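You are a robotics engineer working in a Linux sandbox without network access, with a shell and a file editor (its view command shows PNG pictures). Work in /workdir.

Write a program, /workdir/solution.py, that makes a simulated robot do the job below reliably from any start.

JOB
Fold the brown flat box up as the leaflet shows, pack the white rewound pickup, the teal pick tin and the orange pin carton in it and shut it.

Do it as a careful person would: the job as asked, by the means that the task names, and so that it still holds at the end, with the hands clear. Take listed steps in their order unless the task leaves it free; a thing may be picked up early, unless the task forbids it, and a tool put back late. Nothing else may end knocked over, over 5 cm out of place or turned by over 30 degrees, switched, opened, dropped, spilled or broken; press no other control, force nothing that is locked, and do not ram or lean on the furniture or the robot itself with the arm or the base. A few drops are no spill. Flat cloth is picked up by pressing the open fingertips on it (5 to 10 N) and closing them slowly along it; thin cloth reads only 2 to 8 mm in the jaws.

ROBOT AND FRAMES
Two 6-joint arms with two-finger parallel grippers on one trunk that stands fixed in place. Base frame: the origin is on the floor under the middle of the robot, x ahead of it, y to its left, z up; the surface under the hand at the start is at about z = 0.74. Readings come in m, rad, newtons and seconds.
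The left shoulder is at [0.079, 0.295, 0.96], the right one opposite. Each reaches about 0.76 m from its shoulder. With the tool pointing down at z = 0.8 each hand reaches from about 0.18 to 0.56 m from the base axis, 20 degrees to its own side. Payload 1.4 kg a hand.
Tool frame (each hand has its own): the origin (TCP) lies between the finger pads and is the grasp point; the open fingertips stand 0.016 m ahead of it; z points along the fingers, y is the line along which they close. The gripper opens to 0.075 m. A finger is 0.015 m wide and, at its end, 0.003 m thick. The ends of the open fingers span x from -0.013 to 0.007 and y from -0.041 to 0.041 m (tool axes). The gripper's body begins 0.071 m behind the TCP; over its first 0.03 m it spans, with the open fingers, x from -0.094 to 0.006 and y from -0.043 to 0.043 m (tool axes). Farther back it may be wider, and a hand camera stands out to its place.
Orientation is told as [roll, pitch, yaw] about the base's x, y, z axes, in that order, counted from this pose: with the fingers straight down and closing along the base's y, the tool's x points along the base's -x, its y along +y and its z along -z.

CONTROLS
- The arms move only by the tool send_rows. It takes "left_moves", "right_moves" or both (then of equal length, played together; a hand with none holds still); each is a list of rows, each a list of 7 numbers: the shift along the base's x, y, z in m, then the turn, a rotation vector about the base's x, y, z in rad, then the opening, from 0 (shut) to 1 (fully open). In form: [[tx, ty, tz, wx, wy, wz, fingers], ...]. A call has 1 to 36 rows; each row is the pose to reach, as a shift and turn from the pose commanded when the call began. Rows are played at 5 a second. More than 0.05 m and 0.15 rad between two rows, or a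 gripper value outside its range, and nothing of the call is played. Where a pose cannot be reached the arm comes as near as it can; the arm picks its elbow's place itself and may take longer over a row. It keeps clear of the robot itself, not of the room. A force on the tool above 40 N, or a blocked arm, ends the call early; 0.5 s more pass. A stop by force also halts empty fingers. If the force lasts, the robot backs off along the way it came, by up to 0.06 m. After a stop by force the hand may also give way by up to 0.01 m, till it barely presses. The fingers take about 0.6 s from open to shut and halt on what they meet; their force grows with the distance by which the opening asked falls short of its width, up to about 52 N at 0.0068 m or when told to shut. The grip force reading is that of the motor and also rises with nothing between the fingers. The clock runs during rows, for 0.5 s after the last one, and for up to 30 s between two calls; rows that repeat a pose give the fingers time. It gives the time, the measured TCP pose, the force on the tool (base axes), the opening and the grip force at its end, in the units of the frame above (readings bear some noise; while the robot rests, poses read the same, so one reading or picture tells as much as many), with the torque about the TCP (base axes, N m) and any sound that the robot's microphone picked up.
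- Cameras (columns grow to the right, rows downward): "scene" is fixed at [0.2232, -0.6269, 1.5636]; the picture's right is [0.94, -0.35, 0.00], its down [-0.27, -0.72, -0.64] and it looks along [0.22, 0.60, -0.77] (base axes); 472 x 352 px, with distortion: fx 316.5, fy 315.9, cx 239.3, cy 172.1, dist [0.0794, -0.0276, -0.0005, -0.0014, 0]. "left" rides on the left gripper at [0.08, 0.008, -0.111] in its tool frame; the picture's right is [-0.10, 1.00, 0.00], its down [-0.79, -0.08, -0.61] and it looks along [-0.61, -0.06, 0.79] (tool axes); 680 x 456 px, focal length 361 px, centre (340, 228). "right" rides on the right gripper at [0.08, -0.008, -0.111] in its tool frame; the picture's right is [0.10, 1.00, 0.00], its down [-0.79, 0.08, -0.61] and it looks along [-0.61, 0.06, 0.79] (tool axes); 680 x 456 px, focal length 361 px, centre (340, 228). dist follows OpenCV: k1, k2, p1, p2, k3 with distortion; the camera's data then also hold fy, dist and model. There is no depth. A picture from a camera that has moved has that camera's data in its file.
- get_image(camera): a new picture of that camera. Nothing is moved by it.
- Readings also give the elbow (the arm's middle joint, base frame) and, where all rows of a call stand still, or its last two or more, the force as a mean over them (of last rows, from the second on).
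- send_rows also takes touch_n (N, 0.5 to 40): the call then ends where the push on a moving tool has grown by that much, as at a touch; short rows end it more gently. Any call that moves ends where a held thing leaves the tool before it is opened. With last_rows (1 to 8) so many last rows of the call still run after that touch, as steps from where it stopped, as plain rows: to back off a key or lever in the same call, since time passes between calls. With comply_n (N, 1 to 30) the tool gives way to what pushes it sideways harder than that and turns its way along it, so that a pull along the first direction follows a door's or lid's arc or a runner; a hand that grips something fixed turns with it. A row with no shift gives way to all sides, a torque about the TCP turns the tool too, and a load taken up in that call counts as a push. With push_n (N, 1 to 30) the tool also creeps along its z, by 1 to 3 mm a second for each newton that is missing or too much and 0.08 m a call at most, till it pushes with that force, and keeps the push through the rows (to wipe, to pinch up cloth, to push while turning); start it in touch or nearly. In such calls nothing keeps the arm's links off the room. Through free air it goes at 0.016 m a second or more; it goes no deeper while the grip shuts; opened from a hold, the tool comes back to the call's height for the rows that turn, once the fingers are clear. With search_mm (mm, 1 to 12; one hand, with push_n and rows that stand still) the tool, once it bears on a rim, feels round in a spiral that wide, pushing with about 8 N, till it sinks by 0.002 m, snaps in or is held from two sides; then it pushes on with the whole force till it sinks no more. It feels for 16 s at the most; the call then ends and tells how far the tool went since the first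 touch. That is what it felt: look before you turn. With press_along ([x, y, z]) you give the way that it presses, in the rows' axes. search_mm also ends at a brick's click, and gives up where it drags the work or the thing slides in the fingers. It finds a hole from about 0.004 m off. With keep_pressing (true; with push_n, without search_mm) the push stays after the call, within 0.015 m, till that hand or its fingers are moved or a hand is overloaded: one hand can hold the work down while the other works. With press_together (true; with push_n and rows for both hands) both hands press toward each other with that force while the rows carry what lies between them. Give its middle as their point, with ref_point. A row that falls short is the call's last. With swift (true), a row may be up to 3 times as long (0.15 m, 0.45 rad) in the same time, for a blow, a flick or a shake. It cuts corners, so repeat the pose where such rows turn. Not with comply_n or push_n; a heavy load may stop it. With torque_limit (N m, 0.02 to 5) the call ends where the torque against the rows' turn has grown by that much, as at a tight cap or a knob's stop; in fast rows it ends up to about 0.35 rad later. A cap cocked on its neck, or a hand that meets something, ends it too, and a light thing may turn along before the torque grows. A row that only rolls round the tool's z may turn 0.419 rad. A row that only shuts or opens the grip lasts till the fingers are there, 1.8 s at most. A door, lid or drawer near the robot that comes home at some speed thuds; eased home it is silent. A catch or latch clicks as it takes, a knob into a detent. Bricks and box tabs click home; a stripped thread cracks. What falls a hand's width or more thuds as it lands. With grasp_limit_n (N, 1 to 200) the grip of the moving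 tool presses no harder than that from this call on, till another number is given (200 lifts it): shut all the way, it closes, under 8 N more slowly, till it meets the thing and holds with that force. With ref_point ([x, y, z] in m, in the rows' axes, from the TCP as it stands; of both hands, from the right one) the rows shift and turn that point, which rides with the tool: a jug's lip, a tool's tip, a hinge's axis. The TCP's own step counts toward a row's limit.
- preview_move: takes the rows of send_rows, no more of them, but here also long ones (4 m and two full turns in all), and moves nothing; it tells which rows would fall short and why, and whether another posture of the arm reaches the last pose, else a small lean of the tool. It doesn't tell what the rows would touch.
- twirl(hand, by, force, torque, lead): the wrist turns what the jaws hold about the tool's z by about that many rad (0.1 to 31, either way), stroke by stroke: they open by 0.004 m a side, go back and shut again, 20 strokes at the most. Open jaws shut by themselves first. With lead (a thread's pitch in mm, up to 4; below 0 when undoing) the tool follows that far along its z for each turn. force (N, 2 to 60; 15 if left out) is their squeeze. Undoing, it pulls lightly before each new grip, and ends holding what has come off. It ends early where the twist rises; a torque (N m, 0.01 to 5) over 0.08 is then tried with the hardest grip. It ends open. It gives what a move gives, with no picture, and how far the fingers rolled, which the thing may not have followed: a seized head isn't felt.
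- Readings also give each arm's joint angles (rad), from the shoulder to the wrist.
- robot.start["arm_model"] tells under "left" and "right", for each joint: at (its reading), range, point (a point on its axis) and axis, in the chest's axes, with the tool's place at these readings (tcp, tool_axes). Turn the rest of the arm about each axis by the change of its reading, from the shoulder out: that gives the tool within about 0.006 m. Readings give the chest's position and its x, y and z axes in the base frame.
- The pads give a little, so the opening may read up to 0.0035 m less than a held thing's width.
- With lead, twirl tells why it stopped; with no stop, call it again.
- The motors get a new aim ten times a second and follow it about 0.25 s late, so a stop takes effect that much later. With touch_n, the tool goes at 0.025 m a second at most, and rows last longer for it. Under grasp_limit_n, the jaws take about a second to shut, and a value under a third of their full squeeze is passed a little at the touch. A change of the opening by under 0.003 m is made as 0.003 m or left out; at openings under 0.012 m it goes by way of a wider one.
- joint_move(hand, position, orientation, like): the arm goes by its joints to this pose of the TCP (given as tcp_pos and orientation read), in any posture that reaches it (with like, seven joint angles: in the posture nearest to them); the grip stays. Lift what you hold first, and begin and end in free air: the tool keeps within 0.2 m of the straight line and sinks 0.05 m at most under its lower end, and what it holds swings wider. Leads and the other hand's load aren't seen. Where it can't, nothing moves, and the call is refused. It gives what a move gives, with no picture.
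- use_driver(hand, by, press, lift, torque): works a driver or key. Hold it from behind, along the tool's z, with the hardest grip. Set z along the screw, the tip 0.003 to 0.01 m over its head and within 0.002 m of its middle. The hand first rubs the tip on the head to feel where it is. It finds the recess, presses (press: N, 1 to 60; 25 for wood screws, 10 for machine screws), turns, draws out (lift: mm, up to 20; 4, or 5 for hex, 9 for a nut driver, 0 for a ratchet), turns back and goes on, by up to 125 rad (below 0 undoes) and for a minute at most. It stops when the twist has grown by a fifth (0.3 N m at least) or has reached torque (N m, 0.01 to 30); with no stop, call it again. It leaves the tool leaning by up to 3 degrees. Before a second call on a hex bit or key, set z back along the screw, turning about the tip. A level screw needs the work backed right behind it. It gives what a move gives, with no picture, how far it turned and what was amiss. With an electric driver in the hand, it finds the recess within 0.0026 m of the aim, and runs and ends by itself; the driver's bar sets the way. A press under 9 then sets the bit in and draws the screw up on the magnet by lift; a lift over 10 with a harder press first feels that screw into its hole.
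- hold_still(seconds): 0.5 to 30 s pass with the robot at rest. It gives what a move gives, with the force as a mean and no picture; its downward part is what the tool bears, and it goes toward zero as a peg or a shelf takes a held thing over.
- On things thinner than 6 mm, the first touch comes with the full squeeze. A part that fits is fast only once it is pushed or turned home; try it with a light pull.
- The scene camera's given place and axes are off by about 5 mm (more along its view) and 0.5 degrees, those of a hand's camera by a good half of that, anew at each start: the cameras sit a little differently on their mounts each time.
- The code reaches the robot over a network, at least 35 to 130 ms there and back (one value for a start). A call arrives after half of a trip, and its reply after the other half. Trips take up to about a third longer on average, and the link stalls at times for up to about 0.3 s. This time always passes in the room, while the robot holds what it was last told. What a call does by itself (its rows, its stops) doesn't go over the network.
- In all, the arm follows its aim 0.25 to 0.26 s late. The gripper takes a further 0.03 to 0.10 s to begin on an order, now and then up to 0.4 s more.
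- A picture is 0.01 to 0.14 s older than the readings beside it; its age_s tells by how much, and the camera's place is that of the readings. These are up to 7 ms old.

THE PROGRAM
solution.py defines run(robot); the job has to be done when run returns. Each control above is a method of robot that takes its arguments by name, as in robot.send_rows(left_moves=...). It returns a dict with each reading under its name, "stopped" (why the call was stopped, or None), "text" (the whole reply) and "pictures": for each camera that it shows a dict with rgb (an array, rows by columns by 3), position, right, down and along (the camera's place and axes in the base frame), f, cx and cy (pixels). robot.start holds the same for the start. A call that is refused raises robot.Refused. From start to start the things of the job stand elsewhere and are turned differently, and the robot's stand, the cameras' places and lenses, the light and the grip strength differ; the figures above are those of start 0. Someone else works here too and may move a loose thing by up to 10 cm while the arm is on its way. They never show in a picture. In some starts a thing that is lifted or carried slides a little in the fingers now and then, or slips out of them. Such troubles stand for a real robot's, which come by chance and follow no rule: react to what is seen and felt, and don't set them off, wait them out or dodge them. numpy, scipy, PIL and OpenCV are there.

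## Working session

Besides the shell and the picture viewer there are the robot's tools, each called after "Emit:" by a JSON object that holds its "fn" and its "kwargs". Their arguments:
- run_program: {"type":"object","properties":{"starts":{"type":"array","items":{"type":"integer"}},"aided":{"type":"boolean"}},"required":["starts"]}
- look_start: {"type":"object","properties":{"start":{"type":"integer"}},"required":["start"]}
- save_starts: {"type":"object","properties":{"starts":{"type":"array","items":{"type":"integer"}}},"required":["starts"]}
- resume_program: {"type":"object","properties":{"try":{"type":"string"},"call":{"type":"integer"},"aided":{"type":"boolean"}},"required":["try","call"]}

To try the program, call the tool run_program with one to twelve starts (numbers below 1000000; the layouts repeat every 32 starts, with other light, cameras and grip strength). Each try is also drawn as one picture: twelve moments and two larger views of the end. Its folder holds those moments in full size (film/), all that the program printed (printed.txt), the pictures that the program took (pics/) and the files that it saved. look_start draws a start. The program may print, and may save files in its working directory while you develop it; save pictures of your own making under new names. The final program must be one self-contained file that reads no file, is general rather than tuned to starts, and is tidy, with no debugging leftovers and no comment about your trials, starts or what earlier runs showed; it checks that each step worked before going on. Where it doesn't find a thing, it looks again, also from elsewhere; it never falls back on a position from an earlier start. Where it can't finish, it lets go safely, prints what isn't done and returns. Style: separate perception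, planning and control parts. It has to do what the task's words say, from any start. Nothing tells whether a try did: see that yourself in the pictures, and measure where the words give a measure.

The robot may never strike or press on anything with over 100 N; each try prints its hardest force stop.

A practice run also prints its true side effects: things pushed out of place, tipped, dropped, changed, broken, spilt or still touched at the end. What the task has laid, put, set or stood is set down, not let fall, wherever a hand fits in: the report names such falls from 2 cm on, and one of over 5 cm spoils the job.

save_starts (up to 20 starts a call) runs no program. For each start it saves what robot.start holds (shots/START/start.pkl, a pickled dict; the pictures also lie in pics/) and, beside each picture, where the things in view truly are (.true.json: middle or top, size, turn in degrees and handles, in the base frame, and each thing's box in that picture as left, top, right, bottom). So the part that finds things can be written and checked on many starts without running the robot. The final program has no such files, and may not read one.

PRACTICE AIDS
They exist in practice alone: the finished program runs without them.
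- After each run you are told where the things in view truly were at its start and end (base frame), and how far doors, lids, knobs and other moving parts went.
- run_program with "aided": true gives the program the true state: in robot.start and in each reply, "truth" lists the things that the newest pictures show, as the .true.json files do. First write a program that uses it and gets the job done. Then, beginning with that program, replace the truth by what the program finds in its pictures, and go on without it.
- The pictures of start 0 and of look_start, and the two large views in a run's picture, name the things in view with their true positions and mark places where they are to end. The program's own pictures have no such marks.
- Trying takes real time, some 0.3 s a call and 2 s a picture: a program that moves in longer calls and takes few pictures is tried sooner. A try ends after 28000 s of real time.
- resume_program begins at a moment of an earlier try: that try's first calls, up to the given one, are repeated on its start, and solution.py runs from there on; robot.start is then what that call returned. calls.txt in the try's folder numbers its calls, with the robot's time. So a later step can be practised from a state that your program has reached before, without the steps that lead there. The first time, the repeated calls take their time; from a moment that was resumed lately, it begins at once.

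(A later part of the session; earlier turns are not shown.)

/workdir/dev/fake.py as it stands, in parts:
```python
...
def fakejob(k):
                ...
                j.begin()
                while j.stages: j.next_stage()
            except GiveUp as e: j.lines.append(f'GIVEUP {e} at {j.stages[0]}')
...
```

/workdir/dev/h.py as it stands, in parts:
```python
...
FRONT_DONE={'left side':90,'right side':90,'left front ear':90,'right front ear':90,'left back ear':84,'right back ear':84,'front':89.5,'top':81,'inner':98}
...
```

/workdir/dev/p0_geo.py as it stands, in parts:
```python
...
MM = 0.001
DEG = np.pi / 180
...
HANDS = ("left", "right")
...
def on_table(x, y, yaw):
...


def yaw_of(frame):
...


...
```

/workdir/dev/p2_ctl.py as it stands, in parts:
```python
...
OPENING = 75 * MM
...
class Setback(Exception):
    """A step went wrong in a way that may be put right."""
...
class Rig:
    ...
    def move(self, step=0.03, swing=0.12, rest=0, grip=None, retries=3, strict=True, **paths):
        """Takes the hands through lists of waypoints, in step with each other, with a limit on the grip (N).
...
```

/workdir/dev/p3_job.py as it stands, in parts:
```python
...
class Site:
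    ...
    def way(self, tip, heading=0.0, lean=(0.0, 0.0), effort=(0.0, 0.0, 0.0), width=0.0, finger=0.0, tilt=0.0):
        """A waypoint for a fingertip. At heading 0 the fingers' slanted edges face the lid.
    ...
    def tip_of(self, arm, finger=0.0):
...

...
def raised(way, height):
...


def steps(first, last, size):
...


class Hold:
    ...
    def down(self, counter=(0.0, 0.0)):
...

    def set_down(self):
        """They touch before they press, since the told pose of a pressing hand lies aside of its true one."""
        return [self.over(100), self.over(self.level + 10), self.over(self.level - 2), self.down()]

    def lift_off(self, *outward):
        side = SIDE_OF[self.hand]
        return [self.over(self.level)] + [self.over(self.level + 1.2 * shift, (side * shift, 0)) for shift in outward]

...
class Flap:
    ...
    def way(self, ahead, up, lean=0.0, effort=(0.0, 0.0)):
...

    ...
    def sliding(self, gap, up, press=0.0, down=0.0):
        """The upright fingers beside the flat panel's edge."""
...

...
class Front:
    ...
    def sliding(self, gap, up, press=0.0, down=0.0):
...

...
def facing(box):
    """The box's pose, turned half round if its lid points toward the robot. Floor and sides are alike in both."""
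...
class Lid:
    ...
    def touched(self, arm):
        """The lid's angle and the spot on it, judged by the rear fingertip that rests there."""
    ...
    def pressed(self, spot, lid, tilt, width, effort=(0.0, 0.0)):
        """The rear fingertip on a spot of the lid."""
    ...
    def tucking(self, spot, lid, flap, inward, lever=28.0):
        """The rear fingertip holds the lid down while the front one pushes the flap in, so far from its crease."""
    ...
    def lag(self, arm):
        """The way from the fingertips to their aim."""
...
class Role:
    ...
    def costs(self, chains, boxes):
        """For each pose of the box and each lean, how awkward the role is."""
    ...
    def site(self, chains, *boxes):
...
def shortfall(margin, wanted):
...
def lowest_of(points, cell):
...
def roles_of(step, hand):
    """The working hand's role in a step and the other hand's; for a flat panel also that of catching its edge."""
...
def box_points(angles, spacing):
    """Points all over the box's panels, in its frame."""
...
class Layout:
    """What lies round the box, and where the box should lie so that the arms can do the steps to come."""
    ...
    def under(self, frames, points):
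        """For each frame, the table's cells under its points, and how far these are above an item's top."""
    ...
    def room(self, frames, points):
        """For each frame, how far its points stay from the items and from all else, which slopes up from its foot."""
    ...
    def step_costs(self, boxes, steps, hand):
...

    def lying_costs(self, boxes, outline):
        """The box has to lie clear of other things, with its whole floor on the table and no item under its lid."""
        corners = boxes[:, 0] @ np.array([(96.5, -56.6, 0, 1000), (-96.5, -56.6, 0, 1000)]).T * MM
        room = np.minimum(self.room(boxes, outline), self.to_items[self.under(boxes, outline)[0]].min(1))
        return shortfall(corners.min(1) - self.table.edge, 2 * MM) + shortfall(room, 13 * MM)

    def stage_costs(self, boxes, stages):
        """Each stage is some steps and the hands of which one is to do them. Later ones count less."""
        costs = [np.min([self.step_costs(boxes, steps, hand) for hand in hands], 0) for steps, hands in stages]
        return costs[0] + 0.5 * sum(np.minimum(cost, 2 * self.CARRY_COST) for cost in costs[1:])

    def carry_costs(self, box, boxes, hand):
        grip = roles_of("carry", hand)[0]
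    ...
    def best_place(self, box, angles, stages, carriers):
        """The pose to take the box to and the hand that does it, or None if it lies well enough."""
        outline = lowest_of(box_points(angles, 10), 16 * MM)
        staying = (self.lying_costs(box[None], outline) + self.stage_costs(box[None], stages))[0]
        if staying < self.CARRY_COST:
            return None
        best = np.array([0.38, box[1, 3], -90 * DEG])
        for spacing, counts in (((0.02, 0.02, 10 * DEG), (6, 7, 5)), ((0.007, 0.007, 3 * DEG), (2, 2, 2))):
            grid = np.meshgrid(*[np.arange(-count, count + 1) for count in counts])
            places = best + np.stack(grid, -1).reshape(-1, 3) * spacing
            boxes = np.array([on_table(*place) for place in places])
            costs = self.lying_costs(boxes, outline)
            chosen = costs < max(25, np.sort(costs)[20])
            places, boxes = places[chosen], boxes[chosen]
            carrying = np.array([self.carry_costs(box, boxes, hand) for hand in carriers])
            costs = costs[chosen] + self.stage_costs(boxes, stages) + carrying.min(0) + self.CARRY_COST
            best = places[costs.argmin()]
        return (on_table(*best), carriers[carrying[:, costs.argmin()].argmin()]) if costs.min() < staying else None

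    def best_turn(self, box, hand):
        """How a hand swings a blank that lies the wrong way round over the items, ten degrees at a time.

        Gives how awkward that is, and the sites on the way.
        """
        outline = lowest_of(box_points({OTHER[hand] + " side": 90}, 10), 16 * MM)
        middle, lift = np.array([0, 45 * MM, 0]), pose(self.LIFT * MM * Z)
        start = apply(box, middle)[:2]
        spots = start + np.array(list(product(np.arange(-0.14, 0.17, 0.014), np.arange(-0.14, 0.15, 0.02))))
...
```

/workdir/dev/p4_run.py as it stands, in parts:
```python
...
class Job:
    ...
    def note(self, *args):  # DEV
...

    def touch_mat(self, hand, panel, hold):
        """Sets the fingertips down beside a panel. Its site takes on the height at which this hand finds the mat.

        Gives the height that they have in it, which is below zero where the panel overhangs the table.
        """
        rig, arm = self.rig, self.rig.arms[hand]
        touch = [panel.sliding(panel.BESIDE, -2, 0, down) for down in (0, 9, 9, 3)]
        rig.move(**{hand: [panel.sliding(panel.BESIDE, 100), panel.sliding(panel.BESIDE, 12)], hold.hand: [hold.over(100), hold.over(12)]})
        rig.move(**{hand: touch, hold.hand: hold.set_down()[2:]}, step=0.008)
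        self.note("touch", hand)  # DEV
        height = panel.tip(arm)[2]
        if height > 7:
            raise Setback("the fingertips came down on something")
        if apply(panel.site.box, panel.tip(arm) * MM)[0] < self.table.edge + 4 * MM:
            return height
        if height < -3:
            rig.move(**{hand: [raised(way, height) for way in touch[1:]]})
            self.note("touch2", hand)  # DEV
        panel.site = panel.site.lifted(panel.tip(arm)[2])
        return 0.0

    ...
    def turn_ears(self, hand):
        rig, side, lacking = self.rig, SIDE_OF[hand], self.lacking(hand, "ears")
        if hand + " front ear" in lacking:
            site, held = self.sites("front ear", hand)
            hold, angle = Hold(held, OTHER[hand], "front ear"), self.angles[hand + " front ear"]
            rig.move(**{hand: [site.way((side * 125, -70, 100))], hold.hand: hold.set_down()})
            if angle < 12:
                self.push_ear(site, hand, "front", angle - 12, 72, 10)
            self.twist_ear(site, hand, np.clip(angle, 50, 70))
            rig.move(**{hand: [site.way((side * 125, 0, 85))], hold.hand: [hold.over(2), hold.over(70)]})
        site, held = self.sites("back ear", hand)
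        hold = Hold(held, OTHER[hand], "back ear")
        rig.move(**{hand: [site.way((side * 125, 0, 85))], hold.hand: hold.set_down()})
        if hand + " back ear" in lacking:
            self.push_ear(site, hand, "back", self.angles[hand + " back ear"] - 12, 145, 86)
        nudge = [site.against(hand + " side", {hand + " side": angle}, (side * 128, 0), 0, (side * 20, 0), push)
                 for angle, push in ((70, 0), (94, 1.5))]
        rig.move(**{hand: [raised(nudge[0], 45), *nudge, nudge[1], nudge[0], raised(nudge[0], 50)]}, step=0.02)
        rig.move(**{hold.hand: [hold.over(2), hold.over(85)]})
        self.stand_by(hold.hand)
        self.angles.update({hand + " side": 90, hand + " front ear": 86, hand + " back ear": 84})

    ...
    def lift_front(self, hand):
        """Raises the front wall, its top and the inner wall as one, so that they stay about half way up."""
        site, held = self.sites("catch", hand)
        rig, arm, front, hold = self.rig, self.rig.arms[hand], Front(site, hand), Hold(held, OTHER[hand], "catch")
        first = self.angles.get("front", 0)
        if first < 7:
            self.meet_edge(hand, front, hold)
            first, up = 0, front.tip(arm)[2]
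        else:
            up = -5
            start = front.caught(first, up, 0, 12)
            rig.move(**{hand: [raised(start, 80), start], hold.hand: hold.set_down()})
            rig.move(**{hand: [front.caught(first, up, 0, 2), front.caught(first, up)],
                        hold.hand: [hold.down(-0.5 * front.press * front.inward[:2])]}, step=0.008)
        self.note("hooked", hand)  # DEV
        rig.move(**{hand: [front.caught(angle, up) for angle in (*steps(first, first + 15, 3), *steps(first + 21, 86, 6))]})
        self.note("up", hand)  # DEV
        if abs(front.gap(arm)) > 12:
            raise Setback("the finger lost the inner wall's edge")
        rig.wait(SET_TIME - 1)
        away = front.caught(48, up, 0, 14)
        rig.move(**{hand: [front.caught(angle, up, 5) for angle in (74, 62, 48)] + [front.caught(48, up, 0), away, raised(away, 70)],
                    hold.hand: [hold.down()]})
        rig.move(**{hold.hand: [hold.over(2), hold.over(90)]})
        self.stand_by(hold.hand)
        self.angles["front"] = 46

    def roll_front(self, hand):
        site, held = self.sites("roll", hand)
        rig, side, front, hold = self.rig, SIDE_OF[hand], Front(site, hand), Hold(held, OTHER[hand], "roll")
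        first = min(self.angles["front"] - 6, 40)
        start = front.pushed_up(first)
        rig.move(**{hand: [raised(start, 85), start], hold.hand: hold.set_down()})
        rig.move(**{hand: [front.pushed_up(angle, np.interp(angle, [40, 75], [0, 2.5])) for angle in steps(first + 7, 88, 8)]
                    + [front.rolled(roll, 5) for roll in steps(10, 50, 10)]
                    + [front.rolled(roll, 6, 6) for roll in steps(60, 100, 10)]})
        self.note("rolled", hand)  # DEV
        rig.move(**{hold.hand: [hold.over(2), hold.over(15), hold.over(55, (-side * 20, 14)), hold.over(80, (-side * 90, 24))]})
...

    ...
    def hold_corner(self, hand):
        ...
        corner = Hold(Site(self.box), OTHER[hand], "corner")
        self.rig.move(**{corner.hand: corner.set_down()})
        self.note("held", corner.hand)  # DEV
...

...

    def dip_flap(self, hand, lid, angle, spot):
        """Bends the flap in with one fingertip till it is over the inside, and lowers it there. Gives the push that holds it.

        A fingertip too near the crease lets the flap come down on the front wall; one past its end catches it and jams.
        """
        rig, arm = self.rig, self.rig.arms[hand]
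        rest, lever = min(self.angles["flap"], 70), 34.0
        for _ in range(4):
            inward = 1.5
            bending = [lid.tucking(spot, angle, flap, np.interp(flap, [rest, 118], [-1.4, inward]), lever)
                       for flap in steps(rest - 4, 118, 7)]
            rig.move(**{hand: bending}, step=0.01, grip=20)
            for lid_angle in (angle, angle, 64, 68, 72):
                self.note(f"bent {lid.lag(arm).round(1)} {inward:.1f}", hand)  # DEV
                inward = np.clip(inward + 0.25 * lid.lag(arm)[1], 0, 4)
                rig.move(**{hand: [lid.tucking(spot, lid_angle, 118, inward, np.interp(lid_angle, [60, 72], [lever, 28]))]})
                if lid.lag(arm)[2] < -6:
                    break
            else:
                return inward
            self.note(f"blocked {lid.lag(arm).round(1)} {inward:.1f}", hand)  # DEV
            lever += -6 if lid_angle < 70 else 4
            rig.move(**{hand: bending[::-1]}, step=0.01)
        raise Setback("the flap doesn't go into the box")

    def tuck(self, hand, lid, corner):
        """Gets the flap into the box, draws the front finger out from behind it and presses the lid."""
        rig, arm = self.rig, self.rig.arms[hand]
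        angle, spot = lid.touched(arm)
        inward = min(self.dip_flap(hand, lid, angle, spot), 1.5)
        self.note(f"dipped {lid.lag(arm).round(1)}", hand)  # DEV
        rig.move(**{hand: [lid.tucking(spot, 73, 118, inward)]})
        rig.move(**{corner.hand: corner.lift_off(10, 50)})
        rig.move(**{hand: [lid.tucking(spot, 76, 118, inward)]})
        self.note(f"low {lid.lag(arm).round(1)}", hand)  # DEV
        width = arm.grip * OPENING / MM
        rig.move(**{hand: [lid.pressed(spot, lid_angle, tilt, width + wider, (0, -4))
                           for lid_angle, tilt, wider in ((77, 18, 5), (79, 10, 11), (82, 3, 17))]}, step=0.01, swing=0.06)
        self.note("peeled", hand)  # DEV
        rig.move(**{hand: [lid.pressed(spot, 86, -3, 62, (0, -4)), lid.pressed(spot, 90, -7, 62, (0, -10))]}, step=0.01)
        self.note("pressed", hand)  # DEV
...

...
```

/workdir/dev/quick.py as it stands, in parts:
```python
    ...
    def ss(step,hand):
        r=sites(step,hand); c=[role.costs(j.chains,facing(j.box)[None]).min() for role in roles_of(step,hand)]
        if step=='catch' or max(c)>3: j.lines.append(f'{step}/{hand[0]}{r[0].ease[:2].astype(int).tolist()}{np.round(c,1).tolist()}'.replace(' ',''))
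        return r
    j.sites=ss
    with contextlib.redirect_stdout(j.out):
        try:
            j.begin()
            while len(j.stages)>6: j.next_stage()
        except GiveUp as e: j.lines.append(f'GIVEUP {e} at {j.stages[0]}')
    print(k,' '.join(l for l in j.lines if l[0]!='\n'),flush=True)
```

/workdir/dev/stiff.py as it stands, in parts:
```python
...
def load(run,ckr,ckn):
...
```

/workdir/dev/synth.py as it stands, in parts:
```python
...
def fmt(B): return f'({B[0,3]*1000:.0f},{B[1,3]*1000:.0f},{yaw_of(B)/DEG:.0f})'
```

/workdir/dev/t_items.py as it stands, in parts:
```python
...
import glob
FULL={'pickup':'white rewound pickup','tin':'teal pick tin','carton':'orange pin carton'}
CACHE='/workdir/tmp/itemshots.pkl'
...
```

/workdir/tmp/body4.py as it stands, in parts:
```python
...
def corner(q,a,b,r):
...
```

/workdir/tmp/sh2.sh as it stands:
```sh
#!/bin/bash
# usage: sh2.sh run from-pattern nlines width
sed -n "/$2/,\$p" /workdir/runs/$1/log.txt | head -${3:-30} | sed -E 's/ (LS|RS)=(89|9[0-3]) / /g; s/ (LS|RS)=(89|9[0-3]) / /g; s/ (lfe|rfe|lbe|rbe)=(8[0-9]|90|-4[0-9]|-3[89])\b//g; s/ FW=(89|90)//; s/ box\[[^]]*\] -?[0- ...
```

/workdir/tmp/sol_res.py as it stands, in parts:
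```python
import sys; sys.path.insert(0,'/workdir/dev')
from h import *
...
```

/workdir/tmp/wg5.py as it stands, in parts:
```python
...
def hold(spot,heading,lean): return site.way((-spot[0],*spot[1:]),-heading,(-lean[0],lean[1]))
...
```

```bash
cd /workdir/dev; cat > ../tmp/t39.py <<'E'
import sys; sys.path.insert(0,'/workdir/dev')
from h import *
import p4_run
from p3_job import *
log=pickle.load(open('/workdir/runs/105_start39/log.pkl','rb')); last=None
for i,(n,k,o) in enumerate(log):
    for t in o.get('truth') or []:
        if t['name']=='orange pin carton' and (last is None or np.linalg.norm(np.subtract(t['centre'],last))>.003): last=t['centre']; print(i,t['centre'],t['yaw'])
print(open('/workdir/runs/105_start39/cks.txt').read().replace('\n',';'))
d=pickle.load(open('/workdir/runs/105_start39/ck_wing3_0.pkl','rb')); st=d['extra']['state']; arms=d['arms']; ch=st['chains']
box=pickle.load(open('/workdir/runs/105_start39/ck_wing4_0.pkl','rb'))['extra']['state']['box']
print({k:(v[:2,3]*1000).round() for k,v in st['items'].items()},box[:2,3]*1000)
lay=Layout(ch,st['table'],st['items']); outline=lowest_of(box_points(st['angles'],10),16*MM)
grid=np.meshgrid(*[np.arange(-c,c+1) for c in (6,7,5)]); places=np.array([.38,box[1,3],-90*DEG])+np.stack(grid,-1).reshape(-1,3)*(.02,.02,10*DEG)
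boxes=np.array([on_table(*p) for p in places]); t=time.time(); ly=lay.lying_costs(boxes,outline); print(time.time()-t,(ly<25).sum(),(ly<60).sum(),(ly<120).sum()); t=time.time()
sc=lay.stage_costs(boxes,st['stages']); print(time.time()-t)
for i in (ly+sc).argsort()[:10]: print((places[i]*[1000,1000,1/DEG]).round(),round(ly[i]),round(sc[i]),np.round([r.costs(ch,boxes[i][None]).min() for r in roles_of('wing','right')]))
E
python3 ../tmp/t39.py; grep -n "^carry" ../runs/105_start39/log.txt
```

```text
0 [0.358, -0.076, 0.748] -146.0
222 [0.356, -0.121, 0.748] 158.0
325 [0.386, 0.037, 0.808] -175.0
326 [0.385, 0.036, 0.766] -175.0
327 [0.385, 0.036, 0.752] -175.0
350 [0.382, 0.037, 0.751] -175.0
351 [0.378, 0.037, 0.751] -175.0
s0 27;side12_0 30;side11_0 60;ears10_0 81;ears9_0 104;catch8_0 127;roll7_0 141;r130 145;lip6_0 166;back5_0 187;wing4_0 203;wing3_0 227;wing3_1 243;flap2_0 279;pickup_0 291;tin_0 304;carton_0 317;shut1_0 336;over 340;
{'pickup': array([476., 321.]), 'tin': array([ 623., -118.]), 'carton': array([ 358., -114.])} [397.1 118.5]
0.32686662673950195 784 1077 1197
0.6380822658538818
[380.  19. -80.] 10 26 [23.  0.]
[360.  19. -80.] 47 12 [9. 0.]
[400.  19. -80.] 1 60 [57.  0.]
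[380.  -1. -80.] 34 45 [2. 0.]
[360.  39. -80.] 44 45 [45.  0.]
[380.  39. -80.] 3 91 [91.  0.]
[360. -21. -90.] 54 43 [41.  0.]
[360.  -1. -80.] 63 40 [1. 0.]
[380. -21. -80.] 38 67 [0. 0.]
[360.  19. -90.] 7 100 [83.  0.]
22:carry left [400.  116.4] -90.0
125:carry left [420.   -1.2] -80.0
134:carry left [373.   22.4] -76.99999999999999
154:carry left [380.   25.6] -84.0
```

```bash
cd /workdir; python3 - <<'E'
p='dev/p3_job.py'; s=open(p).read()
old=s[s.index("    def lying_costs(self, boxes, outline):"):s.index("    def stage_costs(")]
new='''    def lying_costs(self, boxes, outline):
        """The box has to lie clear of other things, with its whole floor on the table and no item under its lid.

        If need be it may nudge an item, but nothing else.
        """
        corners = boxes[:, 0] @ np.array([(96.5, -56.6, 0, 1000), (-96.5, -56.6, 0, 1000)]).T * MM
        cells, over = self.under(boxes, outline)
        to_fixed = (self.to_fixed[cells] + np.maximum(over, 0) / 2).min(1)
        strict = shortfall(corners.min(1) - self.table.edge, 2 * MM) + shortfall(to_fixed, 13 * MM)
        return strict + 20 * np.maximum(strict - 15, 0) + shortfall(self.to_items[cells].min(1), 13 * MM)

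'''
s=s.replace(old,new)
old=s[s.index("        best = np.array([0.38, box[1, 3], -90 * DEG])"):s.index("    def best_turn(")]
new='''        here, best = np.array([*box[:2, 3], yaw_of(box)]), np.array([0.38, box[1, 3], -90 * DEG])
        for spacing, counts in (((0.02, 0.02, 10 * DEG), (6, 7, 5)), ((0.007, 0.007, 3 * DEG), (2, 2, 2))):
            grid = np.meshgrid(*[np.arange(-count, count + 1) for count in counts])
            places = best + np.stack(grid, -1).reshape(-1, 3) * spacing
            boxes, halfway = (np.array([on_table(*place) for place in some]) for some in (places, (places + here) / 2))
            lying = np.maximum(self.lying_costs(boxes, outline), self.lying_costs(halfway, outline) - lying_here)
            carrying = np.array([self.carry_costs(box, boxes, hand) for hand in carriers])
            costs = lying + self.stage_costs(boxes, stages) + carrying.min(0) + self.CARRY_COST
            best = places[costs.argmin()]
        return (on_table(*best), carriers[carrying[:, costs.argmin()].argmin()]) if costs.min() < staying else None

'''
s=s.replace(old,new)
s=s.replace('''        staying = (self.lying_costs(box[None], outline) + self.stage_costs(box[None], stages))[0]
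''','''        lying_here = self.lying_costs(box[None], outline)[0]
        staying = lying_here + self.stage_costs(box[None], stages)[0]
''')
old=s[s.index("    def set_down(self):"):s.index("    def lift_off(self")]
new='''    def touch(self):
        """They touch before they press, since the told pose of a pressing hand lies aside of its true one."""
        return [self.over(100), self.over(self.level + 10), self.over(self.level - 2)]

    def feel(self, arm):
        """Takes on the height at which they have met the card, if that is higher than was thought."""
        self.level = max(self.level, self.site.tip_of(arm)[2] - 1)

'''
s=s.replace(old,new)
open(p,'w').write(s)

p='dev/p4_run.py'; s=open(p).read()
s=s.replace('''    def touch_mat(self, hand, panel, hold):''','''    def pin(self, hold, **others):
        """Presses the box on the mat with the holding fingers, while the other hand may go through waypoints."""
        self.rig.move(**{hold.hand: hold.touch()}, **others)
        hold.feel(self.rig.arms[hold.hand])
        self.note(f"felt {hold.level:.1f}", hold.hand)  # DEV
        self.rig.move(**{hold.hand: [hold.down()]})

    def touch_mat(self, hand, panel, hold):''')
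old=s[s.index("        rig.move(**{hand: [panel.sliding(panel.BESIDE, 100), panel.sliding(panel.BESIDE, 12)], hold.hand"):s.index('        self.note("touch", hand)')]
new='''        self.pin(hold, **{hand: [panel.sliding(panel.BESIDE, height) for height in (100, 12)]})
        rig.move(**{hand: touch}, step=0.008)
'''
s=s.replace(old,new)
s=s.replace("rig.move(**{hand: [site.way((side * 125, -70, 100))], hold.hand: hold.set_down()})","self.pin(hold, **{hand: [site.way((side * 125, -70, 100))]})")
s=s.replace("rig.move(**{hand: [site.way((side * 125, 0, 85))], hold.hand: hold.set_down()})","self.pin(hold, **{hand: [site.way((side * 125, 0, 85))]})")
s=s.replace("rig.move(**{hand: [raised(start, 80), start], hold.hand: hold.set_down()})","self.pin(hold, **{hand: [raised(start, 80), start]})")
s=s.replace("rig.move(**{hand: [raised(start, 85), start], hold.hand: hold.set_down()})","self.pin(hold, **{hand: [raised(start, 85), start]})")
s=s.replace("self.rig.move(**{corner.hand: corner.set_down()})","self.pin(corner)")
assert 'set_down' not in s
old=s[s.index("    def dip_flap("):s.index("        width = arm.grip * OPENING / MM\n        rig.move(**{hand: [lid.pressed(spot, lid_angle, tilt")]
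new='''    def dip_flap(self, hand, lid, angle, spot):
        """Bends the flap in with one fingertip till it is over the inside, and lowers it there.

        Gives the flap's angle and the push that holds it so. A flap that is bent as far as the wings lifts the lid,
        which draws the hand back. A fingertip too near the crease lets it come down on the front wall, and one past
        its end catches it and jams.
        """
        rig, arm = self.rig, self.rig.arms[hand]
        rest, lever = min(self.angles["flap"], 70), 34.0
        for _ in range(4):
            flap, inward = 118.0, 1.5
            bending = [lid.tucking(spot, angle, bent, np.interp(bent, [rest, flap], [-1.4, inward]), lever)
                       for bent in steps(rest - 4, flap, 7)]
            rig.move(**{hand: bending}, step=0.01, grip=20)
            for lid_angle in (angle, angle, 64, 68, 72):
                self.note(f"bent {lid.lag(arm).round(1)} {inward:.1f} {flap:.0f}", hand)  # DEV
                drawn_back = -lid.lag(arm)[1]
                flap = max(flap - 1.5 * max(drawn_back - 2, 0), 109)
                inward = np.clip(inward - 0.25 * drawn_back, 0, 4)
                rig.move(**{hand: [lid.tucking(spot, lid_angle, flap, inward, np.interp(lid_angle, [60, 72], [lever, 28]))]})
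                if lid.lag(arm)[2] < -6:
                    break
            else:
                return flap, min(inward, 1.5)
            self.note(f"blocked {lid.lag(arm).round(1)} {inward:.1f}", hand)  # DEV
            lever += -6 if lid_angle < 70 else 4
            jammed = lid.lag(arm)[1] < -14
            rig.move(**{hand: bending[::-1]}, step=0.01)
            if jammed:
                break
        raise Setback("the flap doesn't go into the box")

    def tuck(self, hand, lid, corner):
        """Gets the flap into the box, draws the front finger out from behind it and presses the lid."""
        rig, arm = self.rig, self.rig.arms[hand]
        angle, spot = lid.touched(arm)
        flap, inward = self.dip_flap(hand, lid, angle, spot)
        self.note(f"dipped {lid.lag(arm).round(1)}", hand)  # DEV
        rig.move(**{hand: [lid.tucking(spot, 73, flap, inward)]})
        rig.move(**{corner.hand: corner.lift_off(10, 50)})
        rig.move(**{hand: [lid.tucking(spot, 76, flap, inward)]})
        self.note(f"low {lid.lag(arm).round(1)}", hand)  # DEV
'''
s=s.replace(old,new)
open(p,'w').write(s)

p='dev/quick.py'; s=open(p).read()
s=s.replace("while len(j.stages)>6:","while j.stages:").replace("if step=='catch' or max(c)>3:","if max(c)>3:")
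s=s.replace("    j.sites=ss\n","""    j.sites=ss
    ap=j.approach
    def ap2(step,ends,in_doubt):
        h=ap(step,ends,in_doubt); lay=j.layout; B=facing(j.box)[None]
        c=lay.step_costs(B,j.stages[0][0],h)[0]; l=lay.lying_costs(j.box[None],lowest_of(box_points(j.angles,10),16*MM))[0]
        if c>6 or l>6: j.lines.append(f'{step}/{h[0]}:{c:.0f}+{l:.0f}')
        return h
    j.approach=ap2
""").replace("if max(c)>3:","if 0:")
open(p,'w').write(s)
E
tmp/sh2.sh 105_start56 "^shut" 14 150;  tmp/sh2.sh 105_start43 "^shut" 12 150; cd dev; (timeout 900 python3 quick.py $(seq 0 15) > ../tmp/q1.txt 2>&1 &); (timeout 900 python3 quick.py $(seq 16 31) > ../tmp/q2.txt 2>&1 &); sleep 420; cat ../tmp/q1.txt ../tmp/q2.txt
```

```text
shut right 0
[334] 1054s held: top=89 IW=90 BW=42 lw=94 rw=93 |l [-86.8,-46.7,44.9] P[-5.2,-2.0,-9.7] w0
[336] 1059s upright: top=89 IW=90 BW=91 lid=17 flap=72 lw=94 rw=93 |r [12.0,-6.4,114.9] P[0.4,-2.1,0.3] w75 |l [-86.4,-45.8,45.1] P[-6.5,-0.0,-8.4] w0
[337] 1061s over: top=89 IW=90 lid=54 flap=72 lw=94 rw=93 |r [11.6,-29.6,84.2] P[0.5,-1.7,-0.4] w75 |l [-86.5,-46.1,44.9] P[-5.8,-1.6,-9.3] w0
[338] 1064s bent [ 0.  -8.2 -3.1] 1.5: top=89 IW=90 BW=86 lid=53 flap=123 lw=94 rw=93 |r [12.0,-5.2,77.9] P[-0.5,-0.6,-1.6] w41
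[339] 1065s bent [ 0.2 -6.8 -2.8] 0.0: top=89 IW=90 BW=87 lid=52 flap=123 lw=94 rw=93 |r [11.8,-6.5,77.6] P[-0.4,-1.7,-1.8] w41
[340] 1066s bent [ 0.1 -6.8 -2.8] 0.0: top=89 IW=90 BW=87 lid=52 flap=123 lw=94 rw=93 |r [11.9,-6.6,77.5] P[-0.3,-1.8,-1.6] w41
[341] 1067s bent [ 0.4 -8.  -4.6] 0.0: top=89 IW=90 BW=85 lid=62 flap=123 lw=94 rw=93 |r [11.6,-9.4,68.3] P[-1.1,-1.3,-3.2] w41
[342] 1067s bent [ 0.5 -8.2 -5.6] 0.0: top=89 IW=90 BW=84 lid=66 flap=124 lw=94 rw=93 |r [11.5,-10.5,65.1] P[-0.6,-1.1,-3.3] w41
[343] 1068s dipped [ 0.7 -7.2 -5.2]: top=89 IW=90 BW=84 lid=71 flap=124 lw=94 rw=93 |r [11.3,-12.6,60.5] P[-0.8,-1.1,-3.5] w41
[346] 1072s low [ 1.3 -4.9 -3.8]: top=89 IW=90 BW=86 lid=76 flap=124 rw=93 |r [10.7,-15.5,53.8] P[-0.5,-1.1,-3.0] w41
[347] 1075s peeled: top=89 IW=90 BW=87 lid=84 flap=92 rw=93 |r [11.6,-26.0,51.4] P[0.8,-2.8,0.2] w58
[348] 1076s pressed: top=89 IW=90 BW=90 lid=94 flap=86 rw=93 |r [12.7,-28.9,45.3] P[0.8,-1.9,-4.0] w62
[350] 1085s shut: top=89 IW=90 lid=94 flap=86 lw=94 rw=93 |r [12.7,-33.7,119.0] P[-1.0,-0.1,-1.6] w62
shut left 0
[315] 1008s held: top=85 IW=94 BW=40 lw=94 rw=95 |r [86.3,-49.0,42.9] P[5.7,-1.6,-8.5] w0
[317] 1014s upright: top=85 IW=94 BW=91 lid=13 flap=73 lw=94 rw=95 |l [-11.9,-0.7,116.4] P[-0.6,-2.4,0.5] w75 |r [87.9,-45.7,43.3] P[2.6,0.4,-11.9] w0
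[318] 1016s over: top=85 IW=94 lid=56 flap=73 lw=94 rw=95 |l [-11.6,-30.0,84.5] P[-0.6,-1.5,-0.8] w75 |r [87.5,-46.9,42.9] P[4.7,-2.3,-10.3] w0
[319] 1018s bent [ 0.5 -3.9 -1.2] 1.5: top=85 IW=94 BW=86 lid=57 flap=120 lw=94 rw=95 |l [-12.5,-9.6,76.0] P[0.1,0.2,-0.9] w44
[320] 1019s bent [ 0.1 -4.3 -1.4] 0.5: top=85 IW=94 BW=87 lid=56 flap=124 lw=94 rw=95 |l [-12.1,-9.2,76.3] P[-0.2,-1.6,-0.2] w41
[321] 1020s bent [ 0.2 -4.1 -0.9] 0.0: top=85 IW=94 BW=87 lid=56 flap=124 lw=94 rw=95 |l [-12.2,-9.4,75.8] P[-0.2,-1.9,-0.0] w41
[322] 1021s bent [-0.3 -6.2 -2.4] 0.0: top=85 IW=94 BW=84 lid=68 flap=124 lw=94 rw=95 |l [-11.7,-11.4,66.2] P[0.1,-1.9,-0.6] w41
[323] 1022s bent [-0.6 -6.1 -3.2] 0.0: top=85 IW=94 BW=84 lid=71 flap=124 lw=94 rw=95 |l [-11.4,-12.8,62.8] P[0.2,-1.7,-1.3] w41
   resumed 0
[325] 1026s dipped [-0.7 -6.2 -2.9]: top=85 IW=94 BW=88 lid=71 flap=128 lw=94 rw=94 |l [-11.3,-13.8,58.3] P[-0.7,-2.8,0.5] w41
[328] 1030s low [-1.3 -2.3 -2.6]: top=85 IW=94 BW=91 lid=75 flap=128 lw=94 |l [-10.7,-18.2,52.7] P[-0.7,-0.5,-2.0] w41
0 >l(400,90,-90) >l(387,30,-77) wing/r:45+0 GIVEUP setback wing: the right hand is out of reach at [ 0.4 -0.   0.9] at (('wing',), ('right',))
1 >r(393,63,-96) >l(353,10,-77)
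2 >l(393,68,-96) >l(380,-19,-83) >l(380,54,-84)
3 >r(380,6,-100) >l(373,-7,-80)
4 >l(393,70,-96) >l(360,10,-77)
5 >l(394,-40,-86) >l(373,6,-100) >l(374,-7,-80)
16 >l(380,2,-100) >l(373,-11,-80) >l(360,-24,-80)
17 >l(380,-7,-80) >l(373,6,-100) >l(374,-7,-80)
18 >r(393,69,-96) >l(380,-11,-83)
19 >l(393,55,-96) >l(360,9,-77)
20 >r(347,111,-90) >l(340,24,-46) >l(347,104,-90) >l(327,51,-70) >l(320,51,-77)
21 >l(393,59,-96) >l(380,-14,-83)
```

```bash
cd /workdir; pkill -f quick.py; python3 - <<'E'
p='dev/p3_job.py'; s=open(p).read()
old=s[s.index("        to_fixed = (self.to_fixed[cells] + np.maximum(over, 0) / 2).min(1)\n"):s.index("    def stage_costs(")]
new='''        to_fixed, to_items = (self.to_fixed[cells] + np.maximum(over, 0) / 2).min(1), self.to_items[cells].min(1)
        strict = shortfall(corners.min(1) - self.table.edge, 2 * MM) + shortfall(to_fixed, 13 * MM)
        return strict + 20 * np.maximum(strict - 15, 0) + np.minimum(shortfall(to_items, 13 * MM), 12 + np.abs(to_items) / (2 * MM))

'''
s=s.replace(old,new); open(p,'w').write(s)
E
cat > tmp/t0.py <<'E'
import sys; sys.path.insert(0,'/workdir/dev')
from fake import *
import cProfile,pstats
k=int(sys.argv[1]); j=fakejob(k); print({n:(v[:2,3]*1000).round() for n,v in j.items.items()})
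lay=j.layout; box=on_table(.4,.09,-90*DEG); ang={**FRONT_DONE,'left wing':93,'back':43}; stages=[(('wing',),('right',)),(('flap',),HANDS),(('shut',),HANDS)]
outline=lowest_of(box_points(ang,10),16*MM)
grid=np.meshgrid(*[np.arange(-c,c+1) for c in (6,7,5)]); places=np.array([.38,box[1,3],-90*DEG])+np.stack(grid,-1).reshape(-1,3)*(.02,.02,10*DEG)
boxes=np.array([on_table(*p) for p in places]); ly=lay.lying_costs(boxes,outline); sc=lay.stage_costs(boxes,stages)
for i in (ly+sc).argsort()[:8]: print((places[i]*[1000,1000,1/DEG]).round(),round(ly[i]),round(sc[i]),np.round([r.costs(lay.chains,boxes[i][None]).min() for r in roles_of('wing','right')]),np.round([lay.room(boxes[i][None],r.points)[0]*1000 for r in roles_of('wing','right')]))
pr=cProfile.Profile(); pr.enable(); r=lay.best_place(box,ang,stages,['left','right']); pr.disable(); print(fmt(r[0]),r[1]); pstats.Stats(pr).sort_stats('cumtime').print_stats(8)
E
python3 tmp/t0.py 0 2>&1 | grep -v "^$" | cut -c1-150; sed -n '/^class Table/,$p' dev/p1_vis.py
```

```text
{'pickup': array([553., 323.]), 'tin': array([643., -79.]), 'carton': array([522., -93.])}
[380.  10. -80.] 20 17 [10.  0.] [ -2. 145.]
[380.  30. -80.] 5 53 [53.  0.] [ 18. 159.]
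[400.  10. -80.] 15 50 [43.  0.] [ -2. 129.]
[380. -10. -80.] 19 58 [0. 0.] [-22. 137.]
[360.  30. -90.] 21 103 [96.  0.] [ -2. 151.]
[420.  10. -80.] 13 117 [110.   0.] [ -2. 113.]
[420. -10. -80.] 18 114 [101.   0.] [ -6. 103.]
[380.  10. -90.] 15 117 [59.  0.] [-22. 145.]
(380,3,-80) left
         66031 function calls in 0.789 seconds
   Ordered by: cumulative time
   List reduced from 157 to 8 due to restriction <8>
   ncalls  tottime  percall  cumtime  percall filename:lineno(function)
        1    0.001    0.001    0.789    0.789 /workdir/dev/p3_job.py:607(best_place)
        3    0.000    0.000    0.334    0.111 /workdir/dev/p3_job.py:597(stage_costs)
       15    0.000    0.000    0.333    0.022 /workdir/dev/p3_job.py:576(step_costs)
       18    0.000    0.000    0.333    0.018 {built-in method builtins.sum}
       45    0.001    0.000    0.333    0.007 /workdir/dev/p3_job.py:577(<genexpr>)
        6    0.020    0.003    0.284    0.047 /workdir/dev/p3_job.py:618(<genexpr>)
     4541    0.021    0.000    0.263    0.000 /workdir/dev/p0_geo.py:68(on_table)
       38    0.010    0.000    0.259    0.007 /workdir/dev/p3_job.py:516(costs)
class Table:
    """Where the table bears more than the blank and the items, and where its near edge runs."""

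    CELL = 4 * MM
    CORNER = np.array([0.0, -0.6])

    def __init__(self, shots, box, items):
        xs, ys = np.meshgrid(np.arange(225), np.arange(300), indexing="ij")
        self.ground = ground = np.dstack([np.dstack([xs, ys]) * self.CELL + self.CORNER, np.full(xs.shape, TABLE_Z)])
        bare, seen = np.zeros((2, *xs.shape))
        for shot in shots:
            warmth, green, light = shot.tints()
            mat = (np.abs(warmth) < 0.15) & (np.abs(green) < 0.06) & (light > 0.55) & (light < 1.3)
            pixels = shot.project(ground)
            shown = sample(np.float32(shot.hidden == 0), pixels) * (apply(inverse(shot.camera), ground)[..., 2] > 0.05)
            bare += shown * sample(np.float32(mat), pixels)
            seen += shown
        blank = np.zeros(xs.shape, np.uint8)
        for panel in PANELS.values():
            cv2.fillPoly(blank, [self.cells(apply(box, np.c_[panel.outline, panel.outline[:, 0] * 0]))[:, ::-1]], 1)
        blank = cv2.dilate(blank, np.ones((5, 5), np.uint8)) > 0
        free = cv2.morphologyEx(np.uint8((bare > 0.45 * seen + 0.1) | blank), cv2.MORPH_OPEN, np.ones((5, 5), np.uint8))
        labels = cv2.connectedComponents(free, connectivity=4)[1]
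        free = labels == labels[tuple(self.cells(box[:3, 3]))]
        mat = free & ~blank
        columns = mat.any(0) & (np.abs(ground[0, :, 1] - box[1, 3]) < 0.3)
        self.edge = self.CORNER[0] + np.percentile(mat.argmax(0)[columns], 30) * self.CELL
        rows = mat.any(1) & (np.abs(ground[:, 0, 0] - self.edge - 0.2) < 0.15)
        left_edge = ground[0, -1, 1] - np.median(mat[:, ::-1].argmax(1)[rows]) * self.CELL
        free |= np.abs(ground[..., 1] - left_edge - 0.035) < 0.05
        for name, place in items.items():
            free |= ITEMS[name].distance(apply(inverse(place), ground)) < 16 * MM
        taken = np.uint8(~free & (ground[..., 0] > self.edge + 0.02))
        self.taken = cv2.morphologyEx(taken, cv2.MORPH_OPEN, np.ones((3, 3), np.uint8)) > 0

    def cells(self, points):
        return np.clip(np.round((points[..., :2] - self.CORNER) / self.CELL), 0, (224, 299)).astype(np.int32)
```

```bash
cd /workdir; ls; wc -l dev/p*.py; cat dev/quick.py; cat tmp/sol_full.py
```

```text
dev
dev_bak1
dev_bak10
dev_bak11
dev_bak2
dev_bak3
dev_bak4
dev_bak5
dev_bak6
dev_bak7
dev_bak8
dev_bak9
pics
runs
shots
sol_v1_099.py
solution.py
start0
tmp
   291 dev/p0_geo.py
   450 dev/p1_vis.py
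   316 dev/p2_ctl.py
   747 dev/p3_job.py
   862 dev/p4_run.py
    16 dev/plot.py
  2682 total
"""planner only: carries and eases"""
from fake import *
import io,contextlib
p4_run.sight=lambda *a:[]
for k in map(int,sys.argv[1:]):
    j=fakejob(k); j.out=io.StringIO(); j.note=lambda *a:None; j.ck=lambda *a:None
    def send(orders,grip,s=j.rig):
        if grip==22: s.heard=['click click']
        for h,o in orders.items():
            a=s.arms[h]; told,way=o[-1]
            a.joints=a.order_for(way,a.joints)[1] if len(o)<3 else __import__('functools').reduce(lambda q,x:a.order_for(x[1],q)[1],o[::3]+o[-1:],a.joints)
            a.told=told; a.aim=way.pose; a.grip=way.width/OPENING; a.effort=way.effort; a.width=max(way.width,.001) if grip!=18 else j.w
        return None,len(o)-1
    j.rig.send=send
    sites=j.sites
    def ss(step,hand):
        r=sites(step,hand); c=[role.costs(j.chains,facing(j.box)[None]).min() for role in roles_of(step,hand)]
        if 0: j.lines.append(f'{step}/{hand[0]}{r[0].ease[:2].astype(int).tolist()}{np.round(c,1).tolist()}'.replace(' ',''))
        return r
    j.sites=ss
    ap=j.approach
    def ap2(step,ends,in_doubt):
        h=ap(step,ends,in_doubt); lay=j.layout; B=facing(j.box)[None]
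        c=lay.step_costs(B,j.stages[0][0],h)[0]; l=lay.lying_costs(j.box[None],lowest_of(box_points(j.angles,10),16*MM))[0]
        if c>6 or l>6: j.lines.append(f'{step}/{h[0]}:{c:.0f}+{l:.0f}')
        return h
    j.approach=ap2
    with contextlib.redirect_stdout(j.out):
        try:
            j.begin()
            while j.stages: j.next_stage()
        except GiveUp as e: j.lines.append(f'GIVEUP {e} at {j.stages[0]}')
    print(k,' '.join(l for l in j.lines if l[0]!='\n'),flush=True)
import sys; sys.path.insert(0,'/workdir/dev')
from h import *
import p4_run

@main
def run(robot):
    j=devjob(robot); j.begin(); j.ck('s0')
    while j.stages: j.next_stage()
    j.finish(); j.note('end')
    print('DONE')
```

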